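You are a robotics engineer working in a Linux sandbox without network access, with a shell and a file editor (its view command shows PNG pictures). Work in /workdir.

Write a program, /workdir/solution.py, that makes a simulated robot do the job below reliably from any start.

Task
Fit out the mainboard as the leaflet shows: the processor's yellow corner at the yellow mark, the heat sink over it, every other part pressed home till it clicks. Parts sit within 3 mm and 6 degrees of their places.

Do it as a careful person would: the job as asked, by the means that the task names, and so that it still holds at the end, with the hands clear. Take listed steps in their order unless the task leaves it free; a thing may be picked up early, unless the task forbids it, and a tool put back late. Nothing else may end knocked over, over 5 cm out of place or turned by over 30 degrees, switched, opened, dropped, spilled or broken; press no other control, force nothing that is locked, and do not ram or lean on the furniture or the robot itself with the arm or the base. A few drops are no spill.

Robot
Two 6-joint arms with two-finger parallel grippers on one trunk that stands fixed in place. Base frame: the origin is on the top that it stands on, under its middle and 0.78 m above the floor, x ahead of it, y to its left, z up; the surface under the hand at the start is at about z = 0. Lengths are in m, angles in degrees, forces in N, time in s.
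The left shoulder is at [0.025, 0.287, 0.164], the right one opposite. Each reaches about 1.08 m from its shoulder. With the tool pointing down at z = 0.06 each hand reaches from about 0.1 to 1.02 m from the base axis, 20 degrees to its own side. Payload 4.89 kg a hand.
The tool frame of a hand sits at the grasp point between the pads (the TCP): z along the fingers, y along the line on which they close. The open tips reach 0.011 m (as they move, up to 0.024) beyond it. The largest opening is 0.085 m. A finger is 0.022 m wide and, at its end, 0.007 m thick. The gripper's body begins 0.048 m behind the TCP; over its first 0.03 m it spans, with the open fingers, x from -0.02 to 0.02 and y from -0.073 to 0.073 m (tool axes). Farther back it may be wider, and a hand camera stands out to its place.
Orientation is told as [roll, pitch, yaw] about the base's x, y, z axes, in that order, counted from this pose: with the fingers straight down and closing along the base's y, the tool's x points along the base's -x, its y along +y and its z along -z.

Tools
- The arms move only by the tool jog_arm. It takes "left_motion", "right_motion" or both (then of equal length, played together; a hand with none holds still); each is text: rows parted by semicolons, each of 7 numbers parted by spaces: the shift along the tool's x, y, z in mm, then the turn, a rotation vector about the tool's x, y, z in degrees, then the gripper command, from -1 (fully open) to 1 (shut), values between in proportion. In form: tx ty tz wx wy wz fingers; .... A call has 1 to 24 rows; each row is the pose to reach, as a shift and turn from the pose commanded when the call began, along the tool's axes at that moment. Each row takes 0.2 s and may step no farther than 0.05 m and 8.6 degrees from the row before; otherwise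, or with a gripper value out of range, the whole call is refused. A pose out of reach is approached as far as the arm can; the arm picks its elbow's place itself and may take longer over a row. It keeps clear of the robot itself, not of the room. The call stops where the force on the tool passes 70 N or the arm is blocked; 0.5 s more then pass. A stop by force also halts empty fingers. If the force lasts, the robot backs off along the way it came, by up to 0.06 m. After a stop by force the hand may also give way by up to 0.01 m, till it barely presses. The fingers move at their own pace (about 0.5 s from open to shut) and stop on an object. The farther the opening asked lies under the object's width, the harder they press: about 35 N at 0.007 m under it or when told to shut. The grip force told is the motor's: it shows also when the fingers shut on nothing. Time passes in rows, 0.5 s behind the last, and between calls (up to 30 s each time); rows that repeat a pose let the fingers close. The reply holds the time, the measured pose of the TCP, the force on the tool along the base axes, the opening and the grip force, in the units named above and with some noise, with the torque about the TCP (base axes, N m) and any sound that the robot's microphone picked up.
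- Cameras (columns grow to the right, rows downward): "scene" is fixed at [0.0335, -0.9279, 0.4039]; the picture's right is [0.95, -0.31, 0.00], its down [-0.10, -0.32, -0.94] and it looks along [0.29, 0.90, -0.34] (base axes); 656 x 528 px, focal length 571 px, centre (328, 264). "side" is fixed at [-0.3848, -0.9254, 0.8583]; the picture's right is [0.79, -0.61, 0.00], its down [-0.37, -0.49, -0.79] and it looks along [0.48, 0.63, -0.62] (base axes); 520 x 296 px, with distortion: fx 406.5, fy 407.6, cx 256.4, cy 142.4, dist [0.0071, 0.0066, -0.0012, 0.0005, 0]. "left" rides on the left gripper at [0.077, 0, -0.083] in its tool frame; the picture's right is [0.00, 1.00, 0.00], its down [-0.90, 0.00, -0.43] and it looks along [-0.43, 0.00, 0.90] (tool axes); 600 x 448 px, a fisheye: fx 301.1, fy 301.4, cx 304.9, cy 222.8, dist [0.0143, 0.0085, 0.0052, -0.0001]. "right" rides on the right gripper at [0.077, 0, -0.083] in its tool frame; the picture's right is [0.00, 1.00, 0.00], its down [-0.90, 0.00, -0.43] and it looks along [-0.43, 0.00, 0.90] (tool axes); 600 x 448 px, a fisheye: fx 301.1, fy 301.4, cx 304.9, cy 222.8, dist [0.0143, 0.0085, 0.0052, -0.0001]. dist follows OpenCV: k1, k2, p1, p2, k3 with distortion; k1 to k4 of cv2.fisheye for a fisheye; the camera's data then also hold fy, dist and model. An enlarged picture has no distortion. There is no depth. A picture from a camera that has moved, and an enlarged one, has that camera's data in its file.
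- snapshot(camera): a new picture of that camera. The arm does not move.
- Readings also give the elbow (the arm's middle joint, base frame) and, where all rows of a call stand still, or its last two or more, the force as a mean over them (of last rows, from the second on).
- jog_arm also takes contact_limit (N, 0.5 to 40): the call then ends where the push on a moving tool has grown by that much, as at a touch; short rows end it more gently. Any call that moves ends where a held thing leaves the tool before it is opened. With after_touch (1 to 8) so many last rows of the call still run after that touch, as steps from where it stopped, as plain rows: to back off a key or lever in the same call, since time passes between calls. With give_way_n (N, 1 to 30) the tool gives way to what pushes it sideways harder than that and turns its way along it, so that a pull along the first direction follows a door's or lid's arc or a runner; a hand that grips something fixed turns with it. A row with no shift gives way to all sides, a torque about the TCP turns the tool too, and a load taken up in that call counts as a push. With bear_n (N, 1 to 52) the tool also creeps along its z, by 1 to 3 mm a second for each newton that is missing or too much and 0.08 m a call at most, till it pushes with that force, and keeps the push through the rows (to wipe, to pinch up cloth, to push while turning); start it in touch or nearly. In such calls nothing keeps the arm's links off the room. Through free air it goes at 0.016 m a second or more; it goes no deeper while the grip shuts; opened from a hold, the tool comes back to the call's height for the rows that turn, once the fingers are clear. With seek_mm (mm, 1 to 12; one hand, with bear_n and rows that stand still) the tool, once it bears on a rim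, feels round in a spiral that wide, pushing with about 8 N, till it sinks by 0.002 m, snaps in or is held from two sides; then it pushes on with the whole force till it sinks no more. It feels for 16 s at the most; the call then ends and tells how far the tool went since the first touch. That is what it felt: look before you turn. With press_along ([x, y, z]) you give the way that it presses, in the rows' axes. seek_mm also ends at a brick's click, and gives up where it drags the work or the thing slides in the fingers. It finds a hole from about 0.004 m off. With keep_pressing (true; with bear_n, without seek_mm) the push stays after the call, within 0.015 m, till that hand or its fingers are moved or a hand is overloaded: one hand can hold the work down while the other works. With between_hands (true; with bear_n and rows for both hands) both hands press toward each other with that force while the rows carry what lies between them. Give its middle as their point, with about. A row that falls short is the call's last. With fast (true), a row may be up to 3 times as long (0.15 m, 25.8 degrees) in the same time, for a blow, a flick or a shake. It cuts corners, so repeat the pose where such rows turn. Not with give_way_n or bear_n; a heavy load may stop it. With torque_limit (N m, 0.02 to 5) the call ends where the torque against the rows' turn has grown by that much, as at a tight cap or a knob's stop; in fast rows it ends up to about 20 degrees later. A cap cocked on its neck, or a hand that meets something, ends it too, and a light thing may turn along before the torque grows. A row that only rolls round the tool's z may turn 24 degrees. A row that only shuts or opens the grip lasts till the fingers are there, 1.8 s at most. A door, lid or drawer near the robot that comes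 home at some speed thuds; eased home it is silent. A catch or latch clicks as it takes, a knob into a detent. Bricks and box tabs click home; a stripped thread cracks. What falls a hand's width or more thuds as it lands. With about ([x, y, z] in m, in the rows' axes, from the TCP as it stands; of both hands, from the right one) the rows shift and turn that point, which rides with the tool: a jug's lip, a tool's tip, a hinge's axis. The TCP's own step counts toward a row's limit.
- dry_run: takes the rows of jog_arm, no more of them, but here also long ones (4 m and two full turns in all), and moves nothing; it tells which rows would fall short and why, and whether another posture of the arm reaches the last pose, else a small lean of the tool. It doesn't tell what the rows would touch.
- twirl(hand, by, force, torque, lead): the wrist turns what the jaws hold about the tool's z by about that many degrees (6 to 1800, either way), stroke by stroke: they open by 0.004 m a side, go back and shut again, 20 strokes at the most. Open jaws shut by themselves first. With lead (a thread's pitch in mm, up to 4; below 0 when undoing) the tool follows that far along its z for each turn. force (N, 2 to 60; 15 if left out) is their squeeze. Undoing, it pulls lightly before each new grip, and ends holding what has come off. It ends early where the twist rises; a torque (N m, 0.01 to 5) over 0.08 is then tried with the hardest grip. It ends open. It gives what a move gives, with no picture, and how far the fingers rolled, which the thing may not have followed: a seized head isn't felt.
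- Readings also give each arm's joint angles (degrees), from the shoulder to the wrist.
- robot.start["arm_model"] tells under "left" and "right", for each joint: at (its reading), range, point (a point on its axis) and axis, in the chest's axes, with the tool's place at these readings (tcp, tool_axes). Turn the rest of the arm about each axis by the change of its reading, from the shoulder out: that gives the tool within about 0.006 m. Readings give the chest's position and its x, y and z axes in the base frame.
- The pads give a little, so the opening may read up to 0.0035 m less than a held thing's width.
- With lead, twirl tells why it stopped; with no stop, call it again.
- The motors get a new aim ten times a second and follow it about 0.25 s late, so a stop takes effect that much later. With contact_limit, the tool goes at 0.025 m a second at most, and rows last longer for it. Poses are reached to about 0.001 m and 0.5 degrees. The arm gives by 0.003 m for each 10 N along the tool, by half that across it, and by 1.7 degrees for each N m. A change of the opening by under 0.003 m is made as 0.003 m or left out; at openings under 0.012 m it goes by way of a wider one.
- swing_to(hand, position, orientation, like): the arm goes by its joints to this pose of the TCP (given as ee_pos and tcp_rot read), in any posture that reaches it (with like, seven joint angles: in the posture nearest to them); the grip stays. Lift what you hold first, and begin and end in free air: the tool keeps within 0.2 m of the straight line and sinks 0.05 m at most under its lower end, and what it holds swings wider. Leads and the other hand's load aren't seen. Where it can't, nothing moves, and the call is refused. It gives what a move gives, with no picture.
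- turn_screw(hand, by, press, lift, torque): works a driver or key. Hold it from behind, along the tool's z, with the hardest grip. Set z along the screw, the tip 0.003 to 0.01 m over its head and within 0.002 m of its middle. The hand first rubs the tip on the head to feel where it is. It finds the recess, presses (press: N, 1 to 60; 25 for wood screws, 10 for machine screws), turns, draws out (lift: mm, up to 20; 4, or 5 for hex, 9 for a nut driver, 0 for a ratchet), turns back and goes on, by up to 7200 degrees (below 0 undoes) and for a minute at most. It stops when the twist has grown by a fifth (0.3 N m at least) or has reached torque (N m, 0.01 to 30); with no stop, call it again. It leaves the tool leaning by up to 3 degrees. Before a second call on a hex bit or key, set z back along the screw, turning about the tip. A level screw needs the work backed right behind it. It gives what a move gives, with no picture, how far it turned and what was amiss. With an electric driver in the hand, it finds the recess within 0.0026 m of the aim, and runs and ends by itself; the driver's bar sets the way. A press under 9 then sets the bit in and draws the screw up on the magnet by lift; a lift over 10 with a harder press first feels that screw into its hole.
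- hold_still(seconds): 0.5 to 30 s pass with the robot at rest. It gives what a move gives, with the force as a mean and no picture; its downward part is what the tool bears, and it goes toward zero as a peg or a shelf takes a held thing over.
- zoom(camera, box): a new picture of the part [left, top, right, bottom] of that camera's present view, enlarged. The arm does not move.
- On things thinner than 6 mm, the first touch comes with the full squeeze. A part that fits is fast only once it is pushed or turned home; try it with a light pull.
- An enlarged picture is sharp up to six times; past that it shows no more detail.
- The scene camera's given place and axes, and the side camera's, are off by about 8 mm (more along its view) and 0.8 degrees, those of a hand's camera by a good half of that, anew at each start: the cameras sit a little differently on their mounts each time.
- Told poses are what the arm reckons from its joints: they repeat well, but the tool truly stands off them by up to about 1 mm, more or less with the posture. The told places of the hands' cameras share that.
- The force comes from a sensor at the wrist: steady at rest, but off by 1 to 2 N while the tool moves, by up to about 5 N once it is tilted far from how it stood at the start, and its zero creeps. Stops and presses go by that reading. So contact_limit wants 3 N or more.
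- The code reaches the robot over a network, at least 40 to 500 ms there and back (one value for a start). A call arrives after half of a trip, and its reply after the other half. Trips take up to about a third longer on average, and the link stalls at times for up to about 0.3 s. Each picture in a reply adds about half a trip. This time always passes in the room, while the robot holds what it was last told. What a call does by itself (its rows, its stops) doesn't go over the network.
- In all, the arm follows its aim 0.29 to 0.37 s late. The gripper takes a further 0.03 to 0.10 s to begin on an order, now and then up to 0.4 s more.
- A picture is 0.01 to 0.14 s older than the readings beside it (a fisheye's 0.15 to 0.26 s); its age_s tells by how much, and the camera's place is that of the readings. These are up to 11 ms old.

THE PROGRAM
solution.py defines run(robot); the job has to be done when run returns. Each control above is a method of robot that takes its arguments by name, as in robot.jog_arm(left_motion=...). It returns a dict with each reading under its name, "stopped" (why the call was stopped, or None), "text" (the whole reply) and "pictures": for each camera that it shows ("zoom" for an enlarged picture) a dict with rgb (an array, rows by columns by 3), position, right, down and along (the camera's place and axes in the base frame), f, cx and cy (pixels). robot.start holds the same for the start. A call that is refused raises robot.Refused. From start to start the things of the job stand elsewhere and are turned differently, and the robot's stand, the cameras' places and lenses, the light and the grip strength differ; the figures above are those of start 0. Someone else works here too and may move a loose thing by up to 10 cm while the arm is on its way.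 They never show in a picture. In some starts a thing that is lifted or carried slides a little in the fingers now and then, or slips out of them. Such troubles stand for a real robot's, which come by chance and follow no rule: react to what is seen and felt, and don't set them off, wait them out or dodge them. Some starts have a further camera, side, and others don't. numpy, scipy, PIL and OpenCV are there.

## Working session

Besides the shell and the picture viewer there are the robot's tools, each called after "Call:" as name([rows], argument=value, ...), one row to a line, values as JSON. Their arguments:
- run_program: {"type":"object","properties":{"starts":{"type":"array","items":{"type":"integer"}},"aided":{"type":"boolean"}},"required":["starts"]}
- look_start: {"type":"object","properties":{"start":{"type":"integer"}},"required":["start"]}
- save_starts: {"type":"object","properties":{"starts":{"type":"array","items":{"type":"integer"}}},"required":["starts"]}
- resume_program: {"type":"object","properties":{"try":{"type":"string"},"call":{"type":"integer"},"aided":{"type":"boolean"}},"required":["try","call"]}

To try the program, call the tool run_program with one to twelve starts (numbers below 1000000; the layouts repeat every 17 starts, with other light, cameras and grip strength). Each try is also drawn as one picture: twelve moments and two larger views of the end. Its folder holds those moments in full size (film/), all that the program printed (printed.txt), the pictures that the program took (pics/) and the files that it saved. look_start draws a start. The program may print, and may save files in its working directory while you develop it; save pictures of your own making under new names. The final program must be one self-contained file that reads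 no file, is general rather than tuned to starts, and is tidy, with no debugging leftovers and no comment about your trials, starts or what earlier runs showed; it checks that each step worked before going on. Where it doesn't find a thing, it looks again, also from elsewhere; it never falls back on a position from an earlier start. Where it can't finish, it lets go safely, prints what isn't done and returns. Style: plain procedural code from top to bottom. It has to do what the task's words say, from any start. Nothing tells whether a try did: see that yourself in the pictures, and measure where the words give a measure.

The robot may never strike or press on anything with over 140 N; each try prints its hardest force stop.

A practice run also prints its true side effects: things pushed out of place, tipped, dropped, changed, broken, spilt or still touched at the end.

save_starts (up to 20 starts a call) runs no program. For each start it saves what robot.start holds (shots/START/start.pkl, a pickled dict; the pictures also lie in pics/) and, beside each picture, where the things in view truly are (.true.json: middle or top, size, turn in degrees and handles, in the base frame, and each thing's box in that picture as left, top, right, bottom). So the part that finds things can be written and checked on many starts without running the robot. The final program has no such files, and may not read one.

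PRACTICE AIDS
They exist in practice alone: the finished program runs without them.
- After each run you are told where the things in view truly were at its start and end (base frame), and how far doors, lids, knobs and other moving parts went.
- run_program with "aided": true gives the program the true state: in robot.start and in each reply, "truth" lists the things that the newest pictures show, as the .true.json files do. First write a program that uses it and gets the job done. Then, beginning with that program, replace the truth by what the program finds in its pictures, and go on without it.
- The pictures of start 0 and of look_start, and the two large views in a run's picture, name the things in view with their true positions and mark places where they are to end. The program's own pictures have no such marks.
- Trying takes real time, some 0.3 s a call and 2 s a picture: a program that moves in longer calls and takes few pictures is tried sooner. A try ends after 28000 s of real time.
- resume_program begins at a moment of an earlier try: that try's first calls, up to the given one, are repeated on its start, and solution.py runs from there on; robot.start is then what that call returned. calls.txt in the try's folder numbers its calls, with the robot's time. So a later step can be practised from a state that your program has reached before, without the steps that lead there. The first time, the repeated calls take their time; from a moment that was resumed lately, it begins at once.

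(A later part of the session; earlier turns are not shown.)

```bash
cd /workdir && cat src/j_job.py
```

```text
# ---------------------------------------------------------------- keeping track of things

first_views = []  # the bench as it was at the start


def nearer_hand(point):
    return now["hand"] if abs(point[1]) < 130 or held[now["hand"]] else "left" if point[1] > 0 else "right"


def find_all(views, names):
    """Looks for these things all over the bench; for those still missing once more, when the rest is known."""
    missing = list(names)
    for _ in range(2):
        missing = [name for name in missing if not find(name, views, *bench_area())]
    return missing


def look_over_bench():
    """Gets to know the cameras and the bench. What isn't found is looked for once more, from other points."""
    views = {hand: survey(hand) for hand in HANDS}
    for hand in HANDS:
        set_gains(hand, views[hand])
    both = views["right"] + views["left"]
    centre = board_middle(both)
    for hand in [] if centre is None else HANDS[::-1]:
        if not calibrate(hand, centre, views[hand]):
            calibrate(hand, centre + [-15, 10, 0], views[hand])
    for view in both:
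        view["pose"] = view["tool"] @ mount[view["hand"]]
        DEBUG("save", "sur", view)
    first_views.extend(dict(view) for view in both)
    missing = find_all(both, NAMES)
    if missing:
        find_all(survey("right", 70) + survey("left", 70), missing)


def settle(name):
    """Spins a round part's frame till its x points up, and lays a part flat where it can't be otherwise.

    That is so for one that is alone on the bench, unless it is a card, and for a thin one that is down on a level face.
    """
    if HANDLING.get(NAMES[name], {}).get("turns") is SPINS:
        things[name]["pose"] = things[name]["pose"] @ turn(EZ, heading(things[name]["pose"][2, :3]))
    pose, corners = things[name]["pose"], KINDS[NAMES[name]]["shape"]["corners"]
    flat = levelled(NAMES[name], pose)
    height = apply(flat, corners)[:, 2].min()
    floors = [floor for floor in (0, 8, 12) if is_thin(name) and -2 < height - floor < 0.8]
    if apply(pose, corners)[:, 2].min() < 3 and gap(solids_of(name), on_bench([name]), 3) > 2:
        floors = [0]
    if floors and NAMES[name] in HANDLING and "card" not in name and flat[2, :3] @ pose[2, :3] > 0.95:
        things[name]["pose"] = shift(z=floors[0] - height) @ flat


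def look_closely(name):
    """Looks at a thing from two sides, again if it isn't where it was taken to be. Tells whether it is there."""
    for _ in range(3):
        centre, radius = middle_of(name), KINDS[NAMES[name]]["radius"]
        hand = nearer_hand(centre)
        views = look_round(hand, outline_of(name), name) or look_round(OTHER[hand], outline_of(name), name)
        reach = 1.5 * radius + 25
        found = bool(views) and find(name, views, centre - reach, centre + reach, LOOKS[NAMES[name]]["least"])
        DEBUG("close", name, views)
        settle(name)
        if not found or np.linalg.norm(middle_of(name) - centre) < 0.4 * radius + 10:
            return found
    return False


def search_views(name, attempt):
    """New pictures in which to look for a thing, and the corners of where to look; wider at each attempt."""
    DEBUG("note", "searching", name, attempt)
    if attempt >= 2:
        return changes_since(first_views) if attempt == 2 else survey("right", 70) + survey("left", 70), *bench_area()
    centre = middle_of(name) * [1, 1, 0]
    patch = level_grid(centre - 90, centre + 91, 10, 45).reshape(-1, 3)
    if attempt == 0:
        return changes_since(best_views(first_views, patch, 4)), centre - 200, centre + 200
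    return look_round(nearer_hand(centre), patch, name, 3, 230), centre - 200, centre + 200


def search(name):
    """Looks for a thing round about where it was, then all over the bench. Tells whether it was found."""
    before = things.get(name)
    for attempt in range(0 if before else 2, 4):
        views, low, high = search_views(name, attempt)
        for _ in range(3):
            if not find(name, views, low, high, 0.35):
                break
            DEBUG("close", name, views)
            guess = things[name]["pose"]
            if look_closely(name):
                return True
            for view in views:
                tints_of(view)[silhouette(view, guess, KINDS[NAMES[name]]["shape"]["corners"]) > 0] = TINTS.index("mat")
            del things[name]
            things.update({name: before} if before else {})
    return False


def parts_on(fixture):
    return [name for name in loose_near(solids_of(fixture), 2, dropped) if middle_of(name)[2] > 12]


def follow(fixture):
    """Makes sure of where a fixture is, and tells whether it is there. What stands on it moves with it."""
    before, parts = things[fixture]["pose"], parts_on(fixture)
    found = look_closely(fixture) or search(fixture)
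    for name in parts:
        things[name]["pose"] = things[fixture]["pose"] @ inverse(before) @ things[name]["pose"]
    return found


def locate(name):
    """Makes sure of where a part is. If it has left its place on a stand, the stand may have been moved with it."""
    if name not in things or things[name].get("doubtful"):
        return search(name)
    before, stands = things[name], [stand for stand in FIXTURES[1:] if stand in things and name in parts_on(stand)]
    found = look_closely(name)
    if stands and not (found and np.abs(things[name]["pose"] - before["pose"]).max() < 6):
        things[name] = before
        follow(stands[0])
        found = look_closely(name)
    return found or search(name)


def seat_offset(name, step):
    """How the part stands off its seat, in the seat's frame, where it is turned as near to it as it may be."""
    kind_name, fixture, place = step
    off = inverse(things[fixture]["pose"] @ place) @ things[name]["pose"]
    if HANDLING[kind_name]["turns"] is SPINS:
        return to_step(frame(off[:3, 3], EX, off[:3, 2]))
    return min((to_step(off @ other) for other in HANDLING[kind_name]["turns"]),
               key=lambda step: np.linalg.norm(step[3:]))


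def in_seat(name, step):
    off = seat_offset(name, step)
    return np.hypot(*off[:2]) < 3 and off[2] < HANDLING[step[0]]["entry"] + 1 and np.linalg.norm(off[3:]) < 12


def lies_flush(name, step):
    off = seat_offset(name, step)
    return np.hypot(*off[:2]) < 2 and off[2] < 1.5 and np.linalg.norm(off[3:]) < 4


def see_seated(name, step):
    """Looks at a part that has been set on its seat. Tells whether it is in it."""
    views = look_round(now["hand"], outline_of(name), name)
    seat = things[name]["pose"] @ inverse(from_step(seat_offset(name, step)))
    pose, score = fit_thing(name, views, (1, 1, 1.5, 2, 2, 2), shift(*middle_of(name)), [seat, shift(z=2.5) @ seat], 1)
    DEBUG("seated", name, views, pose, score)
    things[name]["pose"] = pose
    DEBUG("note", "offset", seat_offset(name, step))
    return score > (0.3 if name in clicked else 0.45) and in_seat(name, step)


# ---------------------------------------------------------------- deciding what to do next


def loose_near(solids, within, but):
    """The names of the loose parts that come this near to some solids, the nearest first."""
    gaps = {name: gap(solids, solids_of(name), within) for name in things
            if NAMES[name] in HANDLING and name not in fitted and name not in but and not in_hand(name)}
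    return sorted((name for name in gaps if gaps[name] < within), key=gaps.get)


def first_move(name, fixture, seats, stops, shunned):
    """The first move on a way to the part's seat with these stops: a plan, a fixture and places on it; or None."""
    if not stops:
        poses = placed_on(fixture, seats)
        covered = loose_near(carried(poses[0], KINDS[NAMES[name]]["solids"]), 1, [name])
        plan = None if covered else plan_move(name, poses, HANDLING[NAMES[name]].get("lean", 22), shunned)
        return plan and (plan, fixture, seats)
    before = things[name]["pose"]
    stand, places = stops[0](name)
    poses = placed_on(stand, places)
    drawbacks = 3.0 * (stops[0] is lying_places) * (np.linalg.norm((poses - before)[:, :3, 3], axis=1) < 50)
    for _ in range(24 if stops[0] is lying_places else 4):
        plan = plan_move(name, poses, 72, shunned, drawbacks)
        if plan is None:
            break
        things[name]["pose"] = poses[plan[3]]
        onward = first_move(name, fixture, seats, stops[1:], ())
        things[name]["pose"] = before
        if onward:
            return plan, stand, places
        apart = np.abs(poses @ np.array(HANDLING[NAMES[name]]["turns"])[:, None] - poses[plan[3]])
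        drawbacks += 2.0 * (apart[..., :3, :3].max(axis=(2, 3)).min(axis=0) < 0.1)
        drawbacks += 1.0 * (apart[0, :, :3, 3].max(axis=1) < 30)
    return None


def next_move(name, fixture, seats, shunned, bench_first):
    """The first move on the shortest way to the part's seat: straight there, or by a stand, the bench or both."""
    ways = [(), (free_stands,), (lying_places, free_stands)]
    ways.insert(1 if bench_first else 3, (lying_places,))
    moves = (first_move(name, fixture, seats, stops, shunned) for stops in ways)
    return next(filter(None, moves), None) or tipping_move(name, shunned)


def clear_away(name, spared=()):
    """Moves a part out of the way: to its stand if that can be done, else to a free spot. Tells whether it did."""
    if not locate(name):
        return False
    if uncover(name, spared):
        return True
    stand, places = free_stands(name)
    plan = None
    if stand and not is_upright(name) and "card" not in name:
        plan = plan_move(name, placed_on(stand, places), 72)
    if plan is None:
        stand, places = lying_places(name)
        plan = plan_move(name, places, 72)
    move = (plan, stand, places) if plan else name in dropped and freeing_move(name)
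    if not move:
        return False
    DEBUG("plan", name, *move)
    trouble = carry(name, *move)
    dropped.update([name] * (not plan))
    return trouble is None and locate(name)


def uncover(name, spared=()):
    """Frees a part of another that lies on it or is wedged into it. Tells whether anything was moved."""
    for other in loose_near(solids_of(name), 1.0, [name, *spared]):
        if "card" in name and "card" in other and locate(other) and gap(solids_of(name), solids_of(other)) < 1:
            lower, upper = sorted((name, other), key=lambda card: middle_of(card)[2])
            if pull_apart(upper, lower) or pull_apart(lower, upper):
                return True
        if middle_of(other)[2] > middle_of(name)[2] + 2 and clear_away(other, [*spared, name]):
            return True
    return False


def make_room(name, fixture, seats, least_gain):
    """Moves a loose part that may keep this one from being moved, or else nudges this one. Tells whether it did."""
    own = KINDS[NAMES[name]]["solids"]
    stand, places = HANDLING[NAMES[name]].get("stands", (None, []))
    at_stands = [carried(things[stand]["pose"] @ place, own) for place in places
                 if stand in things and not is_upright(name)]
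    needed = np.vstack([solids_of(name), carried(things[fixture]["pose"] @ seats[0], own)] + at_stands)
    return (any(clear_away(other) for other in loose_near(needed, 30, [name]))
            or (name in dropped or not is_upright(name)) and nudge(name, least_gain))


def finish_seating(name, step):
    """Sees to it that a part that has been set on its seat is right home. Tells whether it is."""
    for pushes in range(3):
        if not see_seated(name, step):
            dropped.add(name)
            if not (locate(name) and in_seat(name, step)):
                clicked.discard(name)
                return False
        dropped.discard(name)
        if not HANDLING[step[0]]["clicks"]:
            return lies_flush(name, step)
        if name in clicked or pushes == 2:
            return name in clicked
        if push_in(name, things[step[1]]["pose"] @ step[2]):
            clicked.add(name)


def is_over_board(name):
    return gap(rod(middle_of(name), middle_of(name) * [1, 1, 0], 0)[None], solids_of("board"), 1) < 1


def do_step(step):
    """Brings a part of this step's kind to its seat, by as many moves as it takes. Tells whether it is home."""
    kind_name, fixture, place = step
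    seats = place @ np.array(HANDLING[kind_name]["turns"])
    spare = [name for name in NAMES if NAMES[name] == kind_name and name not in fitted]
    shunned, put_off = {name: [] for name in spare}, set()
    for attempt in range(30):
        name = min(spare, key=lambda name: (name not in things, name in put_off, len(shunned[name]) // 2,
                                            name not in dropped,
                                            name in things and -things[name]["pose"][2, 2].round()))
        if not locate(name):
            spare.remove(name)
            if not spare:
                return False
            continue
        if uncover(name):
            continue
        move = next_move(name, fixture, seats, shunned[name], "card" in name and attempt % 5 < 2)
        if move is None and lies_flush(name, step):
            fitted[name] = step
            return True
        if move is None and kind_name == "memory stick" and hand_over(name):
            continue
        may_topple = move is None or level_attitude(things[name]["pose"]) is UPSIDE_DOWN
        if move is None and name in dropped and gap(solids_of(name), on_bench([name])) < 20:
            move = freeing_move(name, shunned[name])
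        if move is None and name not in put_off and len(spare) > 1 and not is_over_board(name):
            DEBUG("note", "no move; put off", name)
            put_off.add(name)
            continue
        if move is None:
            DEBUG("note", "no move", name)
            shunned[name].append(None)
            stuck = shunned[name].count(None)
            if not make_room(name, fixture, seats, 4 if stuck < 3 else 0.5 if stuck < 5 else -20) and stuck > 10:
                return False
            continue
        DEBUG("plan", name, *move)
        trouble = carry(name, *move, home=move[1] == fixture and HANDLING[kind_name]["clicks"])
        dropped.update([name] * may_topple)
        DEBUG("trouble", "TROUBLE", name, trouble)
        set_on_seat = not trouble and move[1] == fixture
        if set_on_seat and finish_seating(name, step) or trouble == "sits fast" and in_seat(name, step):
            fitted[name] = step
            return True
        hand, way = move[0][0], move[0][1]["way"]
        if trouble in ("fell short", "no way there"):
            shunned[name] += [hand, (hand, way), (hand, way)]
        else:
            shunned[name] = shunned[name] + [(hand, way)] if trouble or move[1] == fixture else []
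    return False


def processor_lies_right():
    """The processor doesn't click, and nothing holds it till the heat sink is on; so it is looked at once more then."""
    return see_seated("processor", fitted["processor"]) and lies_flush("processor", fitted["processor"])


def do_job(undone):
    """Works through these steps, and strikes out those that are done."""
    while undone and "board" in things:
        if undone[0][0] == "round heat sink" and not processor_lies_right() and not do_step(fitted.pop("processor")):
            undone.insert(0, JOB[0])
            return
        if not do_step(undone[0]):
            return
        DEBUG("note", "DONE", undone[0][0])
        undone.pop(0)


def run(robot):
    now.update(robot=robot, reply=robot.start, hand=None)
    undone = list(JOB)
    try:
        look_over_bench()
        DEBUG("note", "missing", [name for name in NAMES if name not in things])
        do_job(undone)
    except robot.Refused as refusal:
        print("The robot refused a call:", refusal)
    for hand in HANDS:
        if still_holds(hand):
            set_down(hand)
        opening_asked[hand] = WIDEST
        park(hand, ASIDE)
    print("Not done: " + ", ".join(step[0] for step in undone) if undone else "All parts are fitted.")
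```

```bash
cd /workdir && cat src/g_plan.py
```

```text
# ---------------------------------------------------------------- how each part is taken and where it goes

SPINS = [turn(EZ, degrees) for degrees in range(0, 360, 15)]
ALL_ROUND, HALF_ROUND = range(-180, 180, 15), range(0, -181, -15)  # tilts; half will do for a part with two like sides


def pinches(centre, closing, width, face, tilts, depths, offsets=(0,), up=EZ, drawback=0.0):
    """Ways to take a part by two opposite faces, each with a cost that falls as more of the face is under the pads.

    face gives their half sizes, across and up. The tool is tilted about the line on which it closes;
    its tips go past the centre by a depth, and it stands beside it by an offset.
    """
    axes = frame(np.array(centre, float), np.cross(closing, up), up)
    grid = np.linspace(-0.95, 0.95, 20)
    points = np.array([[u * face[0], 0, v * face[1]] for u in grid for v in grid])
    found = []
    for tilt in tilts:
        way = turn(EY, tilt) @ DOWN
        across, ahead = points @ way[:3, 0], points @ way[:3, 2]
        for depth in depths:
            for offset in offsets:
                inset = np.minimum(11 - np.abs(across - offset), depth - ahead)
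                area = 4 * face[0] * face[1] * np.clip(inset / 1.5, 0, 1).mean()
                cost = drawback + 15 / np.sqrt(area + 1e-3) + 0.04 * abs(offset)
                pose = axes @ way @ shift(offset, 0, depth - tip_ahead(width))
                found += [dict(pose=pose @ side, width=width, cost=cost, way=(int(np.argmax(closing)), tilt, n))
                          for n, side in enumerate(HALVES) if area > min(14, 2 * face[0] * face[1])]
    return found


def card_pinches(name):
    """By its top edge, by its bracket, by its plate on either side of its cooler, and across its height."""
    front, top, tab = (KINDS[name][measure] for measure in ("front", "top", "tab"))
    return (pinches((0, 0, top - 1.5), EX, 3, (30, 1.5), (0,), (1.3,))
            + pinches((-6.2, front + 1, top + 6), EY, 2, (8.8, 6), range(-180, 180, 10), range(0, 8), range(-9, 10),
                      drawback=3)
            + [grasp for y in KINDS[name]["bare"] for grasp in
               pinches((0, y, top - 6), EX, 1.6, (11, 6), (0, -20, 20, -40, 40), (0, 5), (0, -4, 4), drawback=5)]
            + [grasp for y, foot, drawback in ((0, 0, 3), (-tab / 2 - 14, 9, 4), (tab / 2 + 14, 9, 4)) for grasp in
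               pinches((0, y, (foot + top) / 2), EZ, top - foot, (10, 0.8), (0, 180), (1.5, 2.5, 5, 8), up=EX,
                       drawback=drawback)])


@cache
def any_pinches(kind_name):
    """Ways to take a part anywhere by a thin piece, or a plain block by any faces: poor holds, for tight corners."""
    found, pieces, is_round = [], KINDS[kind_name]["solids"], HANDLING[kind_name]["turns"] is SPINS
    for piece, (closing, up) in product(pieces, [(EZ, EX)] if is_round else [(EZ, EX), (EX, EZ), (EY, EZ)]):
        half_width, *face = np.abs([closing, np.cross(closing, up), up]) @ piece[12:15]
        for tilt in [] if half_width > min(face) and len(pieces) > 1 else [0] if is_round else ALL_ROUND:
            across, along = np.abs(turn(EY, tilt)[:3:2, :3:2]) @ face
            offsets = [0] if is_round else np.linspace(-across - 4, across + 4, 2 * int(across / 8) + 3)
            found += pinches(piece[:3], closing, 2 * half_width, face, [tilt], np.arange(3 - along, along, 3.5), offsets, up)
    levers = (np.linalg.norm(apply(inverse(grasp["pose"]), KINDS[kind_name]["middle"])) for grasp in found)
    return [dict(grasp, cost=grasp["cost"] + 0.02 * lever) for grasp, lever in zip(found, levers)]


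STEPS = (0, -3, 3, -5, 5, -7, 7, -9, 9)
# turns: how the part may be turned and still be the same. entry: how far over its seat it begins to meet it.
# clicks: whether it has to be pressed home. stands: where it can be stood up, if not on the bench.
# A grasp with sink is made that much lower, with the finger tips down on the ground, or they would ride up on the part.
# short: how far over its seat it is let go, to be pressed home afterwards. lean: how far the tool may lean at its seat.
HANDLING = {
    "processor": dict(turns=[np.eye(4)], entry=3, clicks=False,
                      stands=("tray", [shift(z=14.8) @ quarter for quarter in QUARTERS]),
                      grasps=pinches((0, 0, 2.2), EX, 37.5, (15, 2.2), (0,), (1.9, 1.2))
                      + pinches((0, 0, 2.2), EX, 37.5, (15, 2.2), ALL_ROUND, (-4, -2, 0, 1.2, 3), STEPS, drawback=1)),
    "regulator heat sink": dict(turns=HALVES, entry=4, clicks=True,
                                grasps=pinches((0, 0, 13), EX, 14, (20, 11), (0, -15), (3, 0, -3))
                                + pinches((0, 0, 12), EX, 14, (20, 11), HALF_ROUND[2:], (-10, -5, 0), drawback=0.5)
                                + pinches((0, 0, 12), EY, 42, (7, 12), HALF_ROUND, (-3, 0, 3, 5), STEPS, drawback=0.3)),
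    "chipset heat sink": dict(turns=HALVES, entry=4, clicks=True,
                              grasps=[grasp for closing in (EY, EX) for grasp in
                                      pinches((0, 0, 9), closing, 34, (17, 9), HALF_ROUND, (-2, 1, 4), (0, -5, 5))]),
    "beeper": dict(turns=SPINS, entry=5.5, clicks=True,
                   stands=("tray", [shift(*TRAY_WELLS[4][:2], 14.6)]),
                   grasps=pinches((0, 0, 6), EY, 14, (2.5, 6), HALF_ROUND, (2, 3, 4, 5), STEPS)
                   + pinches((0, 0, 3.25), EZ, 17.5, (4, 4), (0, -15, 15), (4,), up=EX, drawback=2)),
    "coin cell": dict(turns=SPINS, entry=4.5, clicks=True, short=2.5, lean=50, stands=("tray", [shift(0, -58, 14.8)]),
                      grasps=pinches((0, 0, 1.6), EY, 20, (3, 1.6), (-30, -45), (2, 3), (-7, -8))
                      + pinches((0, 0, 1.6), EY, 20, (3, 1.6), HALF_ROUND, (2, 3, 4), STEPS, drawback=1)
                      + [dict(grasp, sink=1.4) for grasp in
                         pinches((0, 0, 1.6), EY, 20, (8, 1.6), (0, -180), (1.0, 0.6), STEPS, drawback=3)
                         + pinches((0, 0, 1.6), EY, 20, (3, 1.6), HALF_ROUND[1:-1], (1,), STEPS, drawback=3)]),
    "memory stick": dict(turns=[np.eye(4)], entry=7, clicks=True,
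                         stands=("rack", [shift(*row[:2], 8.2) @ half for row in RACK_WELLS for half in HALVES]),
                         grasps=pinches((0, 0, 24), EY, 5.2, (55, 11.6), (0, -15, 15), (2, -2), (0, -20, 20, -40, 40))
                         + pinches((0, 0, 24), EY, 5.2, (55, 11.6), (0,), (-5.5, -8.6), (0, -30, 30), drawback=1)
                         + [grasp for x in (-52, 0, 52, -26, 26) for depth, drawback in ((1.9, 1.6), (2.5, 1), (5, 1))
                            for grasp in pinches((x, 0, 17.8), EZ, 35.6, (14, 2.6), (0, 180), (depth,), up=EY,
                                                 drawback=drawback)]),
    "round heat sink": dict(turns=HALVES, entry=12.5, clicks=False,
                            grasps=[grasp for closing in (EX, EY) for grasp in
                                    pinches((0, 0, 28.5), closing, 55.8, (14, 1.5), (0,), (6,))]),
    "push pin": dict(turns=SPINS, entry=8.5, clicks=True,
                     stands=("tray", [shift(*row[:2], 17.2) for row in TRAY_WELLS[:4]]),
                     grasps=pinches((0, 0, 17), EY, 14, (2.5, 7), HALF_ROUND, (2, 3, 4, 5, 6.5), STEPS)
                     + pinches((0, 0, 7.75), EZ, 32.5, (4, 4), (0, -15, 15), (4,), up=EX, drawback=2)),
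    "fan": dict(turns=QUARTERS, entry=5, clicks=True,
                grasps=pinches((0, 0, 7.5), EY, 50, (20, 7.5), HALF_ROUND, (-1, 2, 4), (0, -5, 5))),
    "blue card": dict(turns=[np.eye(4)], entry=7.7, clicks=True, short=5.5, lean=72,
                      grasps=card_pinches("blue card"),
                      stands=("holder", [shift(*HOLDER_WELLS[0][:2], 8.2) @ half for half in HALVES])),
    "yellow card": dict(turns=[np.eye(4)], entry=7.7, clicks=True, short=5.5, lean=72,
                        grasps=card_pinches("yellow card"),
                        stands=("holder", [shift(*HOLDER_WELLS[1][:2], 8.2) @ half for half in HALVES])),
}

# The leaflet's steps in their order: the part, what it goes on, and its place there.
JOB = ([("processor", "board", shift(0, 0, 17))]
       + [("regulator heat sink", "board", shift(65, y, 14)) for y in (26, -26)]
       + [("chipset heat sink", "board", shift(-115, -80, 14)), ("coin cell", "board", shift(-129, -26, 17)),
          ("beeper", "board", shift(-91, -46, 19))]
       + [("memory stick", "board", shift(-5, y, 14.3)) for y in MEMORY_ROWS]
       + [("round heat sink", "board", shift(0, 0, 21.4))]
       + [("push pin", "round heat sink", shift(x, y, 3)) for x, y in ((40, 40), (-40, -40), (40, -40), (-40, 40))]
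       + [("fan", "round heat sink", shift(0, 0, 30)),
          ("yellow card", "board", shift(-135, 72, 14.5)), ("blue card", "board", shift(-95, 47, 14.3))])


# ---------------------------------------------------------------- planning a move


def lean_costs(poses, grasp, limit, low_camera):
    """For each pose of a part, what it costs that the tool leans, and that its camera is on the low side."""
    lean = np.degrees(np.arccos(np.clip(-poses[:, 2, :3] @ grasp["pose"][:3, 2], -1, 1)))
    dip = np.maximum(0, -poses[:, 2, :3] @ grasp["pose"][:3, 0])
    return np.where(lean <= limit, 1.5 * (lean / limit) ** 2 + low_camera * dip, np.inf)


def fits(kind_name, grasp):
    """Whether the fingers keep clear of the rest of the part in this grasp."""
    if "fits" not in grasp:
        fingers = carried(grasp["pose"], finger_solids(grasp["width"] + 2, grasp["width"] + 6))
        grasp["fits"] = gap(fingers, KINDS[kind_name]["solids"], 1) > 0.9
    return grasp["fits"]


def cheapest_reach(hand, grasp, poses, costs, around, wrist, known, finger_room=0.5):
    """Of these poses of a part, the one at which the hand holds it with most ease: its cost, number and wrist angle."""
    best = (np.inf, None, None)
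    fingers = finger_solids(grasp["width"], grasp["width"] + 4)
    for n in np.argsort(costs):
        if costs[n] >= best[0]:
            break
        tool, key = poses[n] @ grasp["pose"], (hand, n, grasp["way"], *grasp["pose"][:3, 3] // 8)
        room = gap(carried(tool, fingers), around, 4) if known.get(key, (0,))[0] >= 0 else -99
        cost = costs[n] + 0.12 * (4 - room) ** 2
        if room > finger_room and cost < best[0]:
            if key not in known:
                passed = (tool, tool @ shift(z=-45), shift(z=25) @ tool)
                known[key] = min(arm_room(hand, pose, around) for pose in passed), joints_for(hand, tool)
            room, q = known[key]
            cost += 0.05 * max(0, 15 - room) + abs(q[5] - wrist) / 500 if room >= 0 else np.inf
            if cost < best[0]:
                best = cost, n, q[5]
    return best


def plan_move(name, targets, lean_limit, shunned=(), drawbacks=0.0, grasps=()):
    """The best hand and grasp to bring a part to one of these poses, or None.

    shunned lists what has failed: hands, hands with ways to grasp, and None for each time that no plan was found;
    then the fingers may brush other things. Gives the hand, the grasp, how the part's frame is turned for it,
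    and the target's number.
    """
    if len(targets) == 0:
        return None
    handling = HANDLING[things[name]["kind"]]
    starts = things[name]["pose"] @ np.array(handling["turns"])
    targets = shift(z=handling.get("short", 0.7)) @ np.array(targets)
    around = {hand: all_round(hand, [name]) for hand in HANDS}
    grasps = grasps or handling["grasps"]
    ways, leans = {grasp["way"]: grasp for grasp in grasps}, {}
    for way, grasp in ways.items():
        at_start, at_end = lean_costs(starts, grasp, 62, 0.2), lean_costs(targets, grasp, lean_limit, 1.5) + drawbacks
        leans[way] = at_start.min() + at_end.min(), at_start, at_end
    awkward = {hand: 0.8 * (hand != now["hand"]) + 1.5 * is_across(hand, starts[0]) + 0.5 * shunned.count(hand)
               for hand in HANDS}
    options = [(grasp["cost"] + awkward[hand] + 2.0 * failures, hand, grasp)
               for grasp in grasps for hand in HANDS
               if (failures := shunned.count((hand, grasp["way"]))) < 2]
    best, known_starts, known_ends = (np.inf, None), {}, {}
    for cost, hand, grasp in sorted(options, key=lambda option: option[0] + leans[option[2]["way"]][0]):
        least, at_start, at_end = leans[grasp["way"]]
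        if cost + least >= best[0]:
            break
        if not fits(NAMES[name], grasp):
            continue
        first, start, wrist = cheapest_reach(hand, grasp, starts, at_start, around[hand], joints_of(hand)[5],
                                             known_starts, 0.5 - min(2, shunned.count(None)))
        if cost + first + at_end.min() < best[0]:
            second, end, _ = cheapest_reach(hand, grasp, targets, at_end, around[hand], wrist, known_ends)
            if cost + first + second < best[0]:
                best = cost + first + second, (hand, grasp, handling["turns"][start], end)
    return best[1]


def free_spots(name, count=5):
    """Places on the bench with room round them, near the part and the board."""
    radius = KINDS[things[name]["kind"]]["radius"]
    around = standing_about([name])[1:]
    spots = [np.array([x, y, 0.0]) for x in range(160, 661, 25) for y in range(-480, 481, 25)]
    part, board = middle_of(name), middle_of("board")
    spots.sort(key=lambda spot: np.linalg.norm(spot - part) + 1.2 * np.linalg.norm(spot - board))
    chosen = []
    for spot in spots:
        if len(chosen) < count and all(np.linalg.norm(spot - other) > 70 for other in chosen):
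            if gap(rod(spot, spot + 60 * EZ, radius)[None], around) > 24:
                chosen.append(spot)
    return chosen


def resting_poses(name, attitudes):
    """The part's poses when it is laid on the bench at a free spot, turned in one of these ways."""
    form = KINDS[things[name]["kind"]]
    poses = []
    for spot in free_spots(name):
        for attitude in attitudes:
            centred = attitude @ shift(*-form["middle"])
            lowest = apply(centred, form["shape"]["corners"])[:, 2].min()
            poses += [shift(*spot[:2], -lowest) @ turn(EZ, yaw) @ centred for yaw in range(0, 360, 45)]
    return poses


def placed_on(fixture, places):
    """The poses of these places on a fixture, or on the bench."""
    return (things[fixture]["pose"] if fixture else np.eye(4)) @ np.array(places).reshape(-1, 4, 4)


def free_stands(name):
    """Where the part can be stood upright: on what, and its poses there."""
    handling, own = HANDLING[things[name]["kind"]], KINDS[things[name]["kind"]]["solids"]
    if "stands" not in handling:
        return None, resting_poses(name, [np.eye(4)])
    fixture, places = handling["stands"]
    if fixture not in things:
        return None, []
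    around = standing_about([name, fixture])
    return fixture, [place @ spin for place in places for spin in handling["turns"]
                     if gap(carried(things[fixture]["pose"] @ place, own), around) > 2]


def lying_places(name):
    return None, resting_poses(name, steady_attitudes(name))


def tipping_move(name, shunned):
    """For a part that is upside down: a move that lets it go on its side or aslant, so that it falls over; or None.

    A thin part may first have to be laid on its stand, where it can be taken aslant.
    """
    if level_attitude(things[name]["pose"]) is not UPSIDE_DOWN:
        return None
    for tilt, height in product((70, 78) if is_thin(name) else (90, 60), (0, 5, 11)):
        places = [shift(z=height) @ pose for pose in resting_poses(name, turn(EY, tilt) @ np.array(QUARTERS))]
        plan = plan_move(name, places, 72, shunned)
        if plan:
            return plan, None, places
    stand, places = free_stands(name)
    places = [place @ shift(z=KINDS[NAMES[name]]["size"][2]) @ UPSIDE_DOWN for place in places if is_thin(name)]
    plan = plan_move(name, placed_on(stand, places), 72, shunned)
    return plan and (plan, stand, places)


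def freeing_move(name, shunned=()):
    """A move to the open bench by any hold, where the part is let go as near to lying steady as can be; or None."""
    pose, places, drawbacks = things[name]["pose"], [], []
    for steady, share, height in product(steady_attitudes(name), (1, 0.75, 0.5, 0.25), (0, 5, 11)):
        up = pose[:3, :3] @ steady[2, :3]
        attitude = turn(np.cross(up, EZ) + 1e-6 * pose[:3, 0], share * angle_between(up, EZ)) @ shift(*-pose[:3, 3]) @ pose
        places += [shift(z=height) @ place for place in resting_poses(name, [attitude])]
        drawbacks += [0.2 * height + (1 - share) * angle_between(up, EZ) / 20] * (len(places) - len(drawbacks))
    plans = (plan_move(name, places, 72, shunned, np.array(drawbacks), grasps)
             for grasps in (HANDLING[NAMES[name]]["grasps"], any_pinches(NAMES[name])))
    plan = next(filter(None, plans), None)
    return plan and (plan, None, places)


def offers_at(meeting, giver, grasp, grasps, around):
    """The grasps by which the other hand can take a part that is held out in this pose, the best first."""
    tool = meeting @ grasp["pose"]
    if tool[2, 2] > -0.2 or arm_room(giver, tool, around) < 15:
        return []
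    arm = arm_solids(giver, joints_for(giver, tool), finger_solids(grasp["width"], grasp["width"]))
    around = np.vstack([around, grown(arm, OWN_ROOM)])
    return [offer for offer in sorted(grasps, key=lambda offer: offer["cost"])
            if offer["way"][:2] == (1, 0) and abs((offer["pose"] - grasp["pose"])[0, 3]) > 65
            and all(arm_room(OTHER[giver], meeting @ offer["pose"] @ shift(z=-back), around) > 15 for back in (0, 45))]


def plan_hand_over(name):
    """A hand and a grasp by which to hold a part out, the part's pose then, and the other hand's grasps; or None."""
    grasps, pose = HANDLING[things[name]["kind"]]["grasps"], things[name]["pose"][None]
    around = standing_about([name])
    meetings = [shift(x, 0, z) @ quarter @ turn(EX, roll) for x, z in ((330, 130), (280, 190))
                for quarter in HALVES + QUARTERS[1::2] for roll in (45, -45)]
    takings = [(cheapest_reach(hand, grasp, pose, lean_costs(pose, grasp, 62, 0), around, 0, {}, -0.8)[0]
                + grasp["cost"], hand, grasp)
               for hand in HANDS for grasp in grasps if grasp["width"] > 20 and abs(grasp["pose"][0, 3]) > 20]
    for cost, giver, grasp in sorted(takings, key=lambda taking: taking[0] + 2 * is_across(taking[1], pose[0])):
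        for meeting in meetings if cost < np.inf else []:
            offers = offers_at(meeting, giver, grasp, grasps, around)
            if offers:
                return giver, grasp, meeting, offers
    return None


def holds_on(name, hand, pose, around):
    """For each way to grasp a part in this pose, the best grasp of this hand with its cost; the cheapest first."""
    known, found = {}, {}
    for grasp in sorted(HANDLING[NAMES[name]]["grasps"], key=lambda grasp: grasp["cost"]):
        lean = lean_costs(pose[None], grasp, 62, 0)
        if grasp["way"] not in found and lean < np.inf and fits(NAMES[name], grasp):
            cost = grasp["cost"] + cheapest_reach(hand, grasp, pose[None], lean, around, 0, known)[0]
            found.update({grasp["way"]: (cost, grasp)} if cost < np.inf else {})
    return sorted(found.values(), key=lambda hold: hold[0])


def plan_parting(name, other):
    """For a card with another stuck to it: a hand, a grasp, where to hold it out and a grasp of the other; or None."""
    pose, stuck = things[name]["pose"], inverse(things[name]["pose"]) @ things[other]["pose"]
    around = standing_about([name, other])
    for hand in sorted(HANDS, key=lambda hand: is_across(hand, pose)):
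        for _, grasp in holds_on(name, hand, pose, standing_about([name])):
            for half in HALVES:
                meeting = shift(330, 0, 150) @ half @ turn(EY, -90 * np.sign(pose[2, 0])) @ shift(*-stuck[:3, 3] / 2)
                tool = meeting @ grasp["pose"]
                if (MIRROR[hand] @ tool)[1, 3] < -50 and arm_room(hand, tool, around) > 15:
                    arm = grown(arm_solids(hand, joints_for(hand, tool), finger_solids(WIDEST, WIDEST)), 3 * OWN_ROOM)
                    in_the_way = np.vstack([around, arm, carried(meeting, KINDS[NAMES[name]]["solids"])])
                    for _, offer in holds_on(other, OTHER[hand], meeting @ stuck, in_the_way):
                        return hand, grasp, meeting, offer
    return None


# ---------------------------------------------------------------- planning a push

TIPS = dict(pose=DOWN @ shift(z=-tip_ahead(0)), width=0, way=None)  # the shut finger tips on a spot, as a grasp
# How the tips may be held for a push along x, each with a cost: upright or leaning, broadside or edge first.
TIP_HOLDS = [(0.04 * abs(tilt), turn(axis, tilt) @ quarter) for quarter in QUARTERS[:2]
             for axis, tilt in [(EX, 0), *product((EX, EY), (25, -25, 45, -45))]]
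pushed = []  # where the tips have been set for a push, and which way they went


def tips_at(spot):
    return carried(spot @ TIPS["pose"], finger_solids(0, 0))


def tips_behind(own, start, hold):
    """Where the tips nearly touch these solids when they come along the x of a pose, so held; None if they pass by."""
    tips = tips_at(hold)
    hold = shift(z=-(tips[:, 2] - extents(tips)[:, 2]).min()) @ hold
    for _ in range(6):
        start = start @ shift(gap(tips_at(start @ hold), own, 99) - 1.5)
    touches = gap(tips_at(start @ hold), own) < 2 and gap(tips_at(start @ shift(6) @ hold), own) < -1.2
    return start @ hold if touches else None


def finger_places(name):
    """The fingers, as solids, in a spread of the grasps that a part allows as it lies."""
    handling, found = HANDLING[NAMES[name]], {}
    poses = things[name]["pose"] @ np.array(handling["turns"])
    for grasp in sorted(handling["grasps"], key=lambda grasp: -grasp["cost"]):
        for tool in poses[lean_costs(poses, grasp, 50, 0) < np.inf] @ grasp["pose"]:
            if fits(NAMES[name], grasp):
                key = (*tool[:3, 3] // 15, *np.abs(tool[:3, 1]) // 0.3, *tool[:3, 2] // 0.4)
                found[key] = carried(tool, finger_solids(grasp["width"], grasp["width"] + 4))
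    return list(found.values())


def room_gains(name, steps, around, fingers):
    """How much more room a part, and fingers round it, have after each of these steps; till it runs into something."""
    own, rooms, deepest = solids_of(name), [], 0.0
    walls = around[around[:, 2] + extents(around)[:, 2] > (own[:, 2] - extents(own)[:, 2]).min() + 1]
    probes = [rod(point, point + 0.1 * EZ, 0)[None] for point in outline_of(name)]
    if HANDLING[NAMES[name]]["turns"] is SPINS:
        radius, _, length = KINDS[NAMES[name]]["size"] / 2
        reach = max(0.1, length - radius) * things[name]["pose"][:3, 2]
        own = rod(middle_of(name) - reach, middle_of(name) + reach, radius)[None]
    for step in steps:
        deepest = max(deepest, min(0, gap(own, walls)) - 1 - gap(carried(step, own), walls, 1))
        if deepest > 0 and len(rooms) > 3:
            break
        near = carried(inverse(step), walls)
        grip_room = max([-4] + [gap(solids, near, 3) for solids in fingers])
        room = 0.5 * np.mean([gap(probe, near, 22) for probe in probes]) + 2 * grip_room - 0.2 * len(rooms)
        rooms.append(rooms[0] - deepest if deepest > 0 else room)
    return np.r_[-99, -99, np.array(rooms[2:]) - rooms[0]]


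def tip_spots(name, start):
    """Where the tips can be set to move a part along the x of a pose at its middle: behind it, or on it if it is flat.

    Gives for each a cost, the spot, and how hard they are to bear down there.
    """
    pose, form, spots = things[name]["pose"], KINDS[NAMES[name]], []
    _, sides, heights = apply(inverse(start) @ pose, form["shape"]["corners"]).T
    sides = (0, 0.4 * sides.min(), 0.4 * sides.max()) if np.ptp(sides) > 40 else (0, -5, 5)
    levels = np.linspace(heights.min() + 1.2, heights.max() - 2, min(4, 1 + int(np.ptp(heights) / 4)))
    for side, height, (cost, hold) in product(sides, levels, TIP_HOLDS):
        spot = tips_behind(solids_of(name), start @ shift(-form["radius"] - 40, side, height), hold)
        spots += [] if spot is None else [(cost + 0.1 * abs(height) + 0.05 * abs(side), spot, 0)]
    for aside, spin in product([(0, 0), *CORNERS], SPINS[:12:2] if np.ptp(heights) < 7 else []):
        spots.append((2 + abs(aside[0]), start @ shift(*4 * np.array(aside), heights.max()) @ spin, 6))
    return spots


def plan_pushes(name, least_gain):
    """The pushes that gain a part this much room: for each a cost, the tips' spot, the load on them, and the step."""
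    around, fingers, pushes = standing_about([name]), finger_places(name), []
    form = KINDS[NAMES[name]]
    lengthwise = turn(EZ, heading(things[name]["pose"][:3, np.argmax(form["size"])]))
    for spin in lengthwise @ np.array(SPINS if form["radius"] < 40 else SPINS[::3]):
        steps = [shift(*length * spin[:3, 0]) for length in range(0, 131, 5)]
        gains = room_gains(name, steps, around, fingers)
        for cost, spot, load in tip_spots(name, shift(*middle_of(name)) @ spin) if gains.max() > least_gain else []:
            free = takewhile(lambda step: gap(tips_at(step @ spot), around, 1) > 0, steps[:6 if load else len(gains)])
            best = np.argmax(np.r_[-99, gains[1:len(list(free))]])
            if gains[best] > least_gain:
                tried = sum(np.linalg.norm(spot[:3, 3] - at) < 25 and way @ spin[:3, 0] > 0.9 for at, way in pushed)
                pushes += [(cost + 5 * tried - gains[best], spot @ half, load, steps[best]) for half in HALVES]
    return pushes
```

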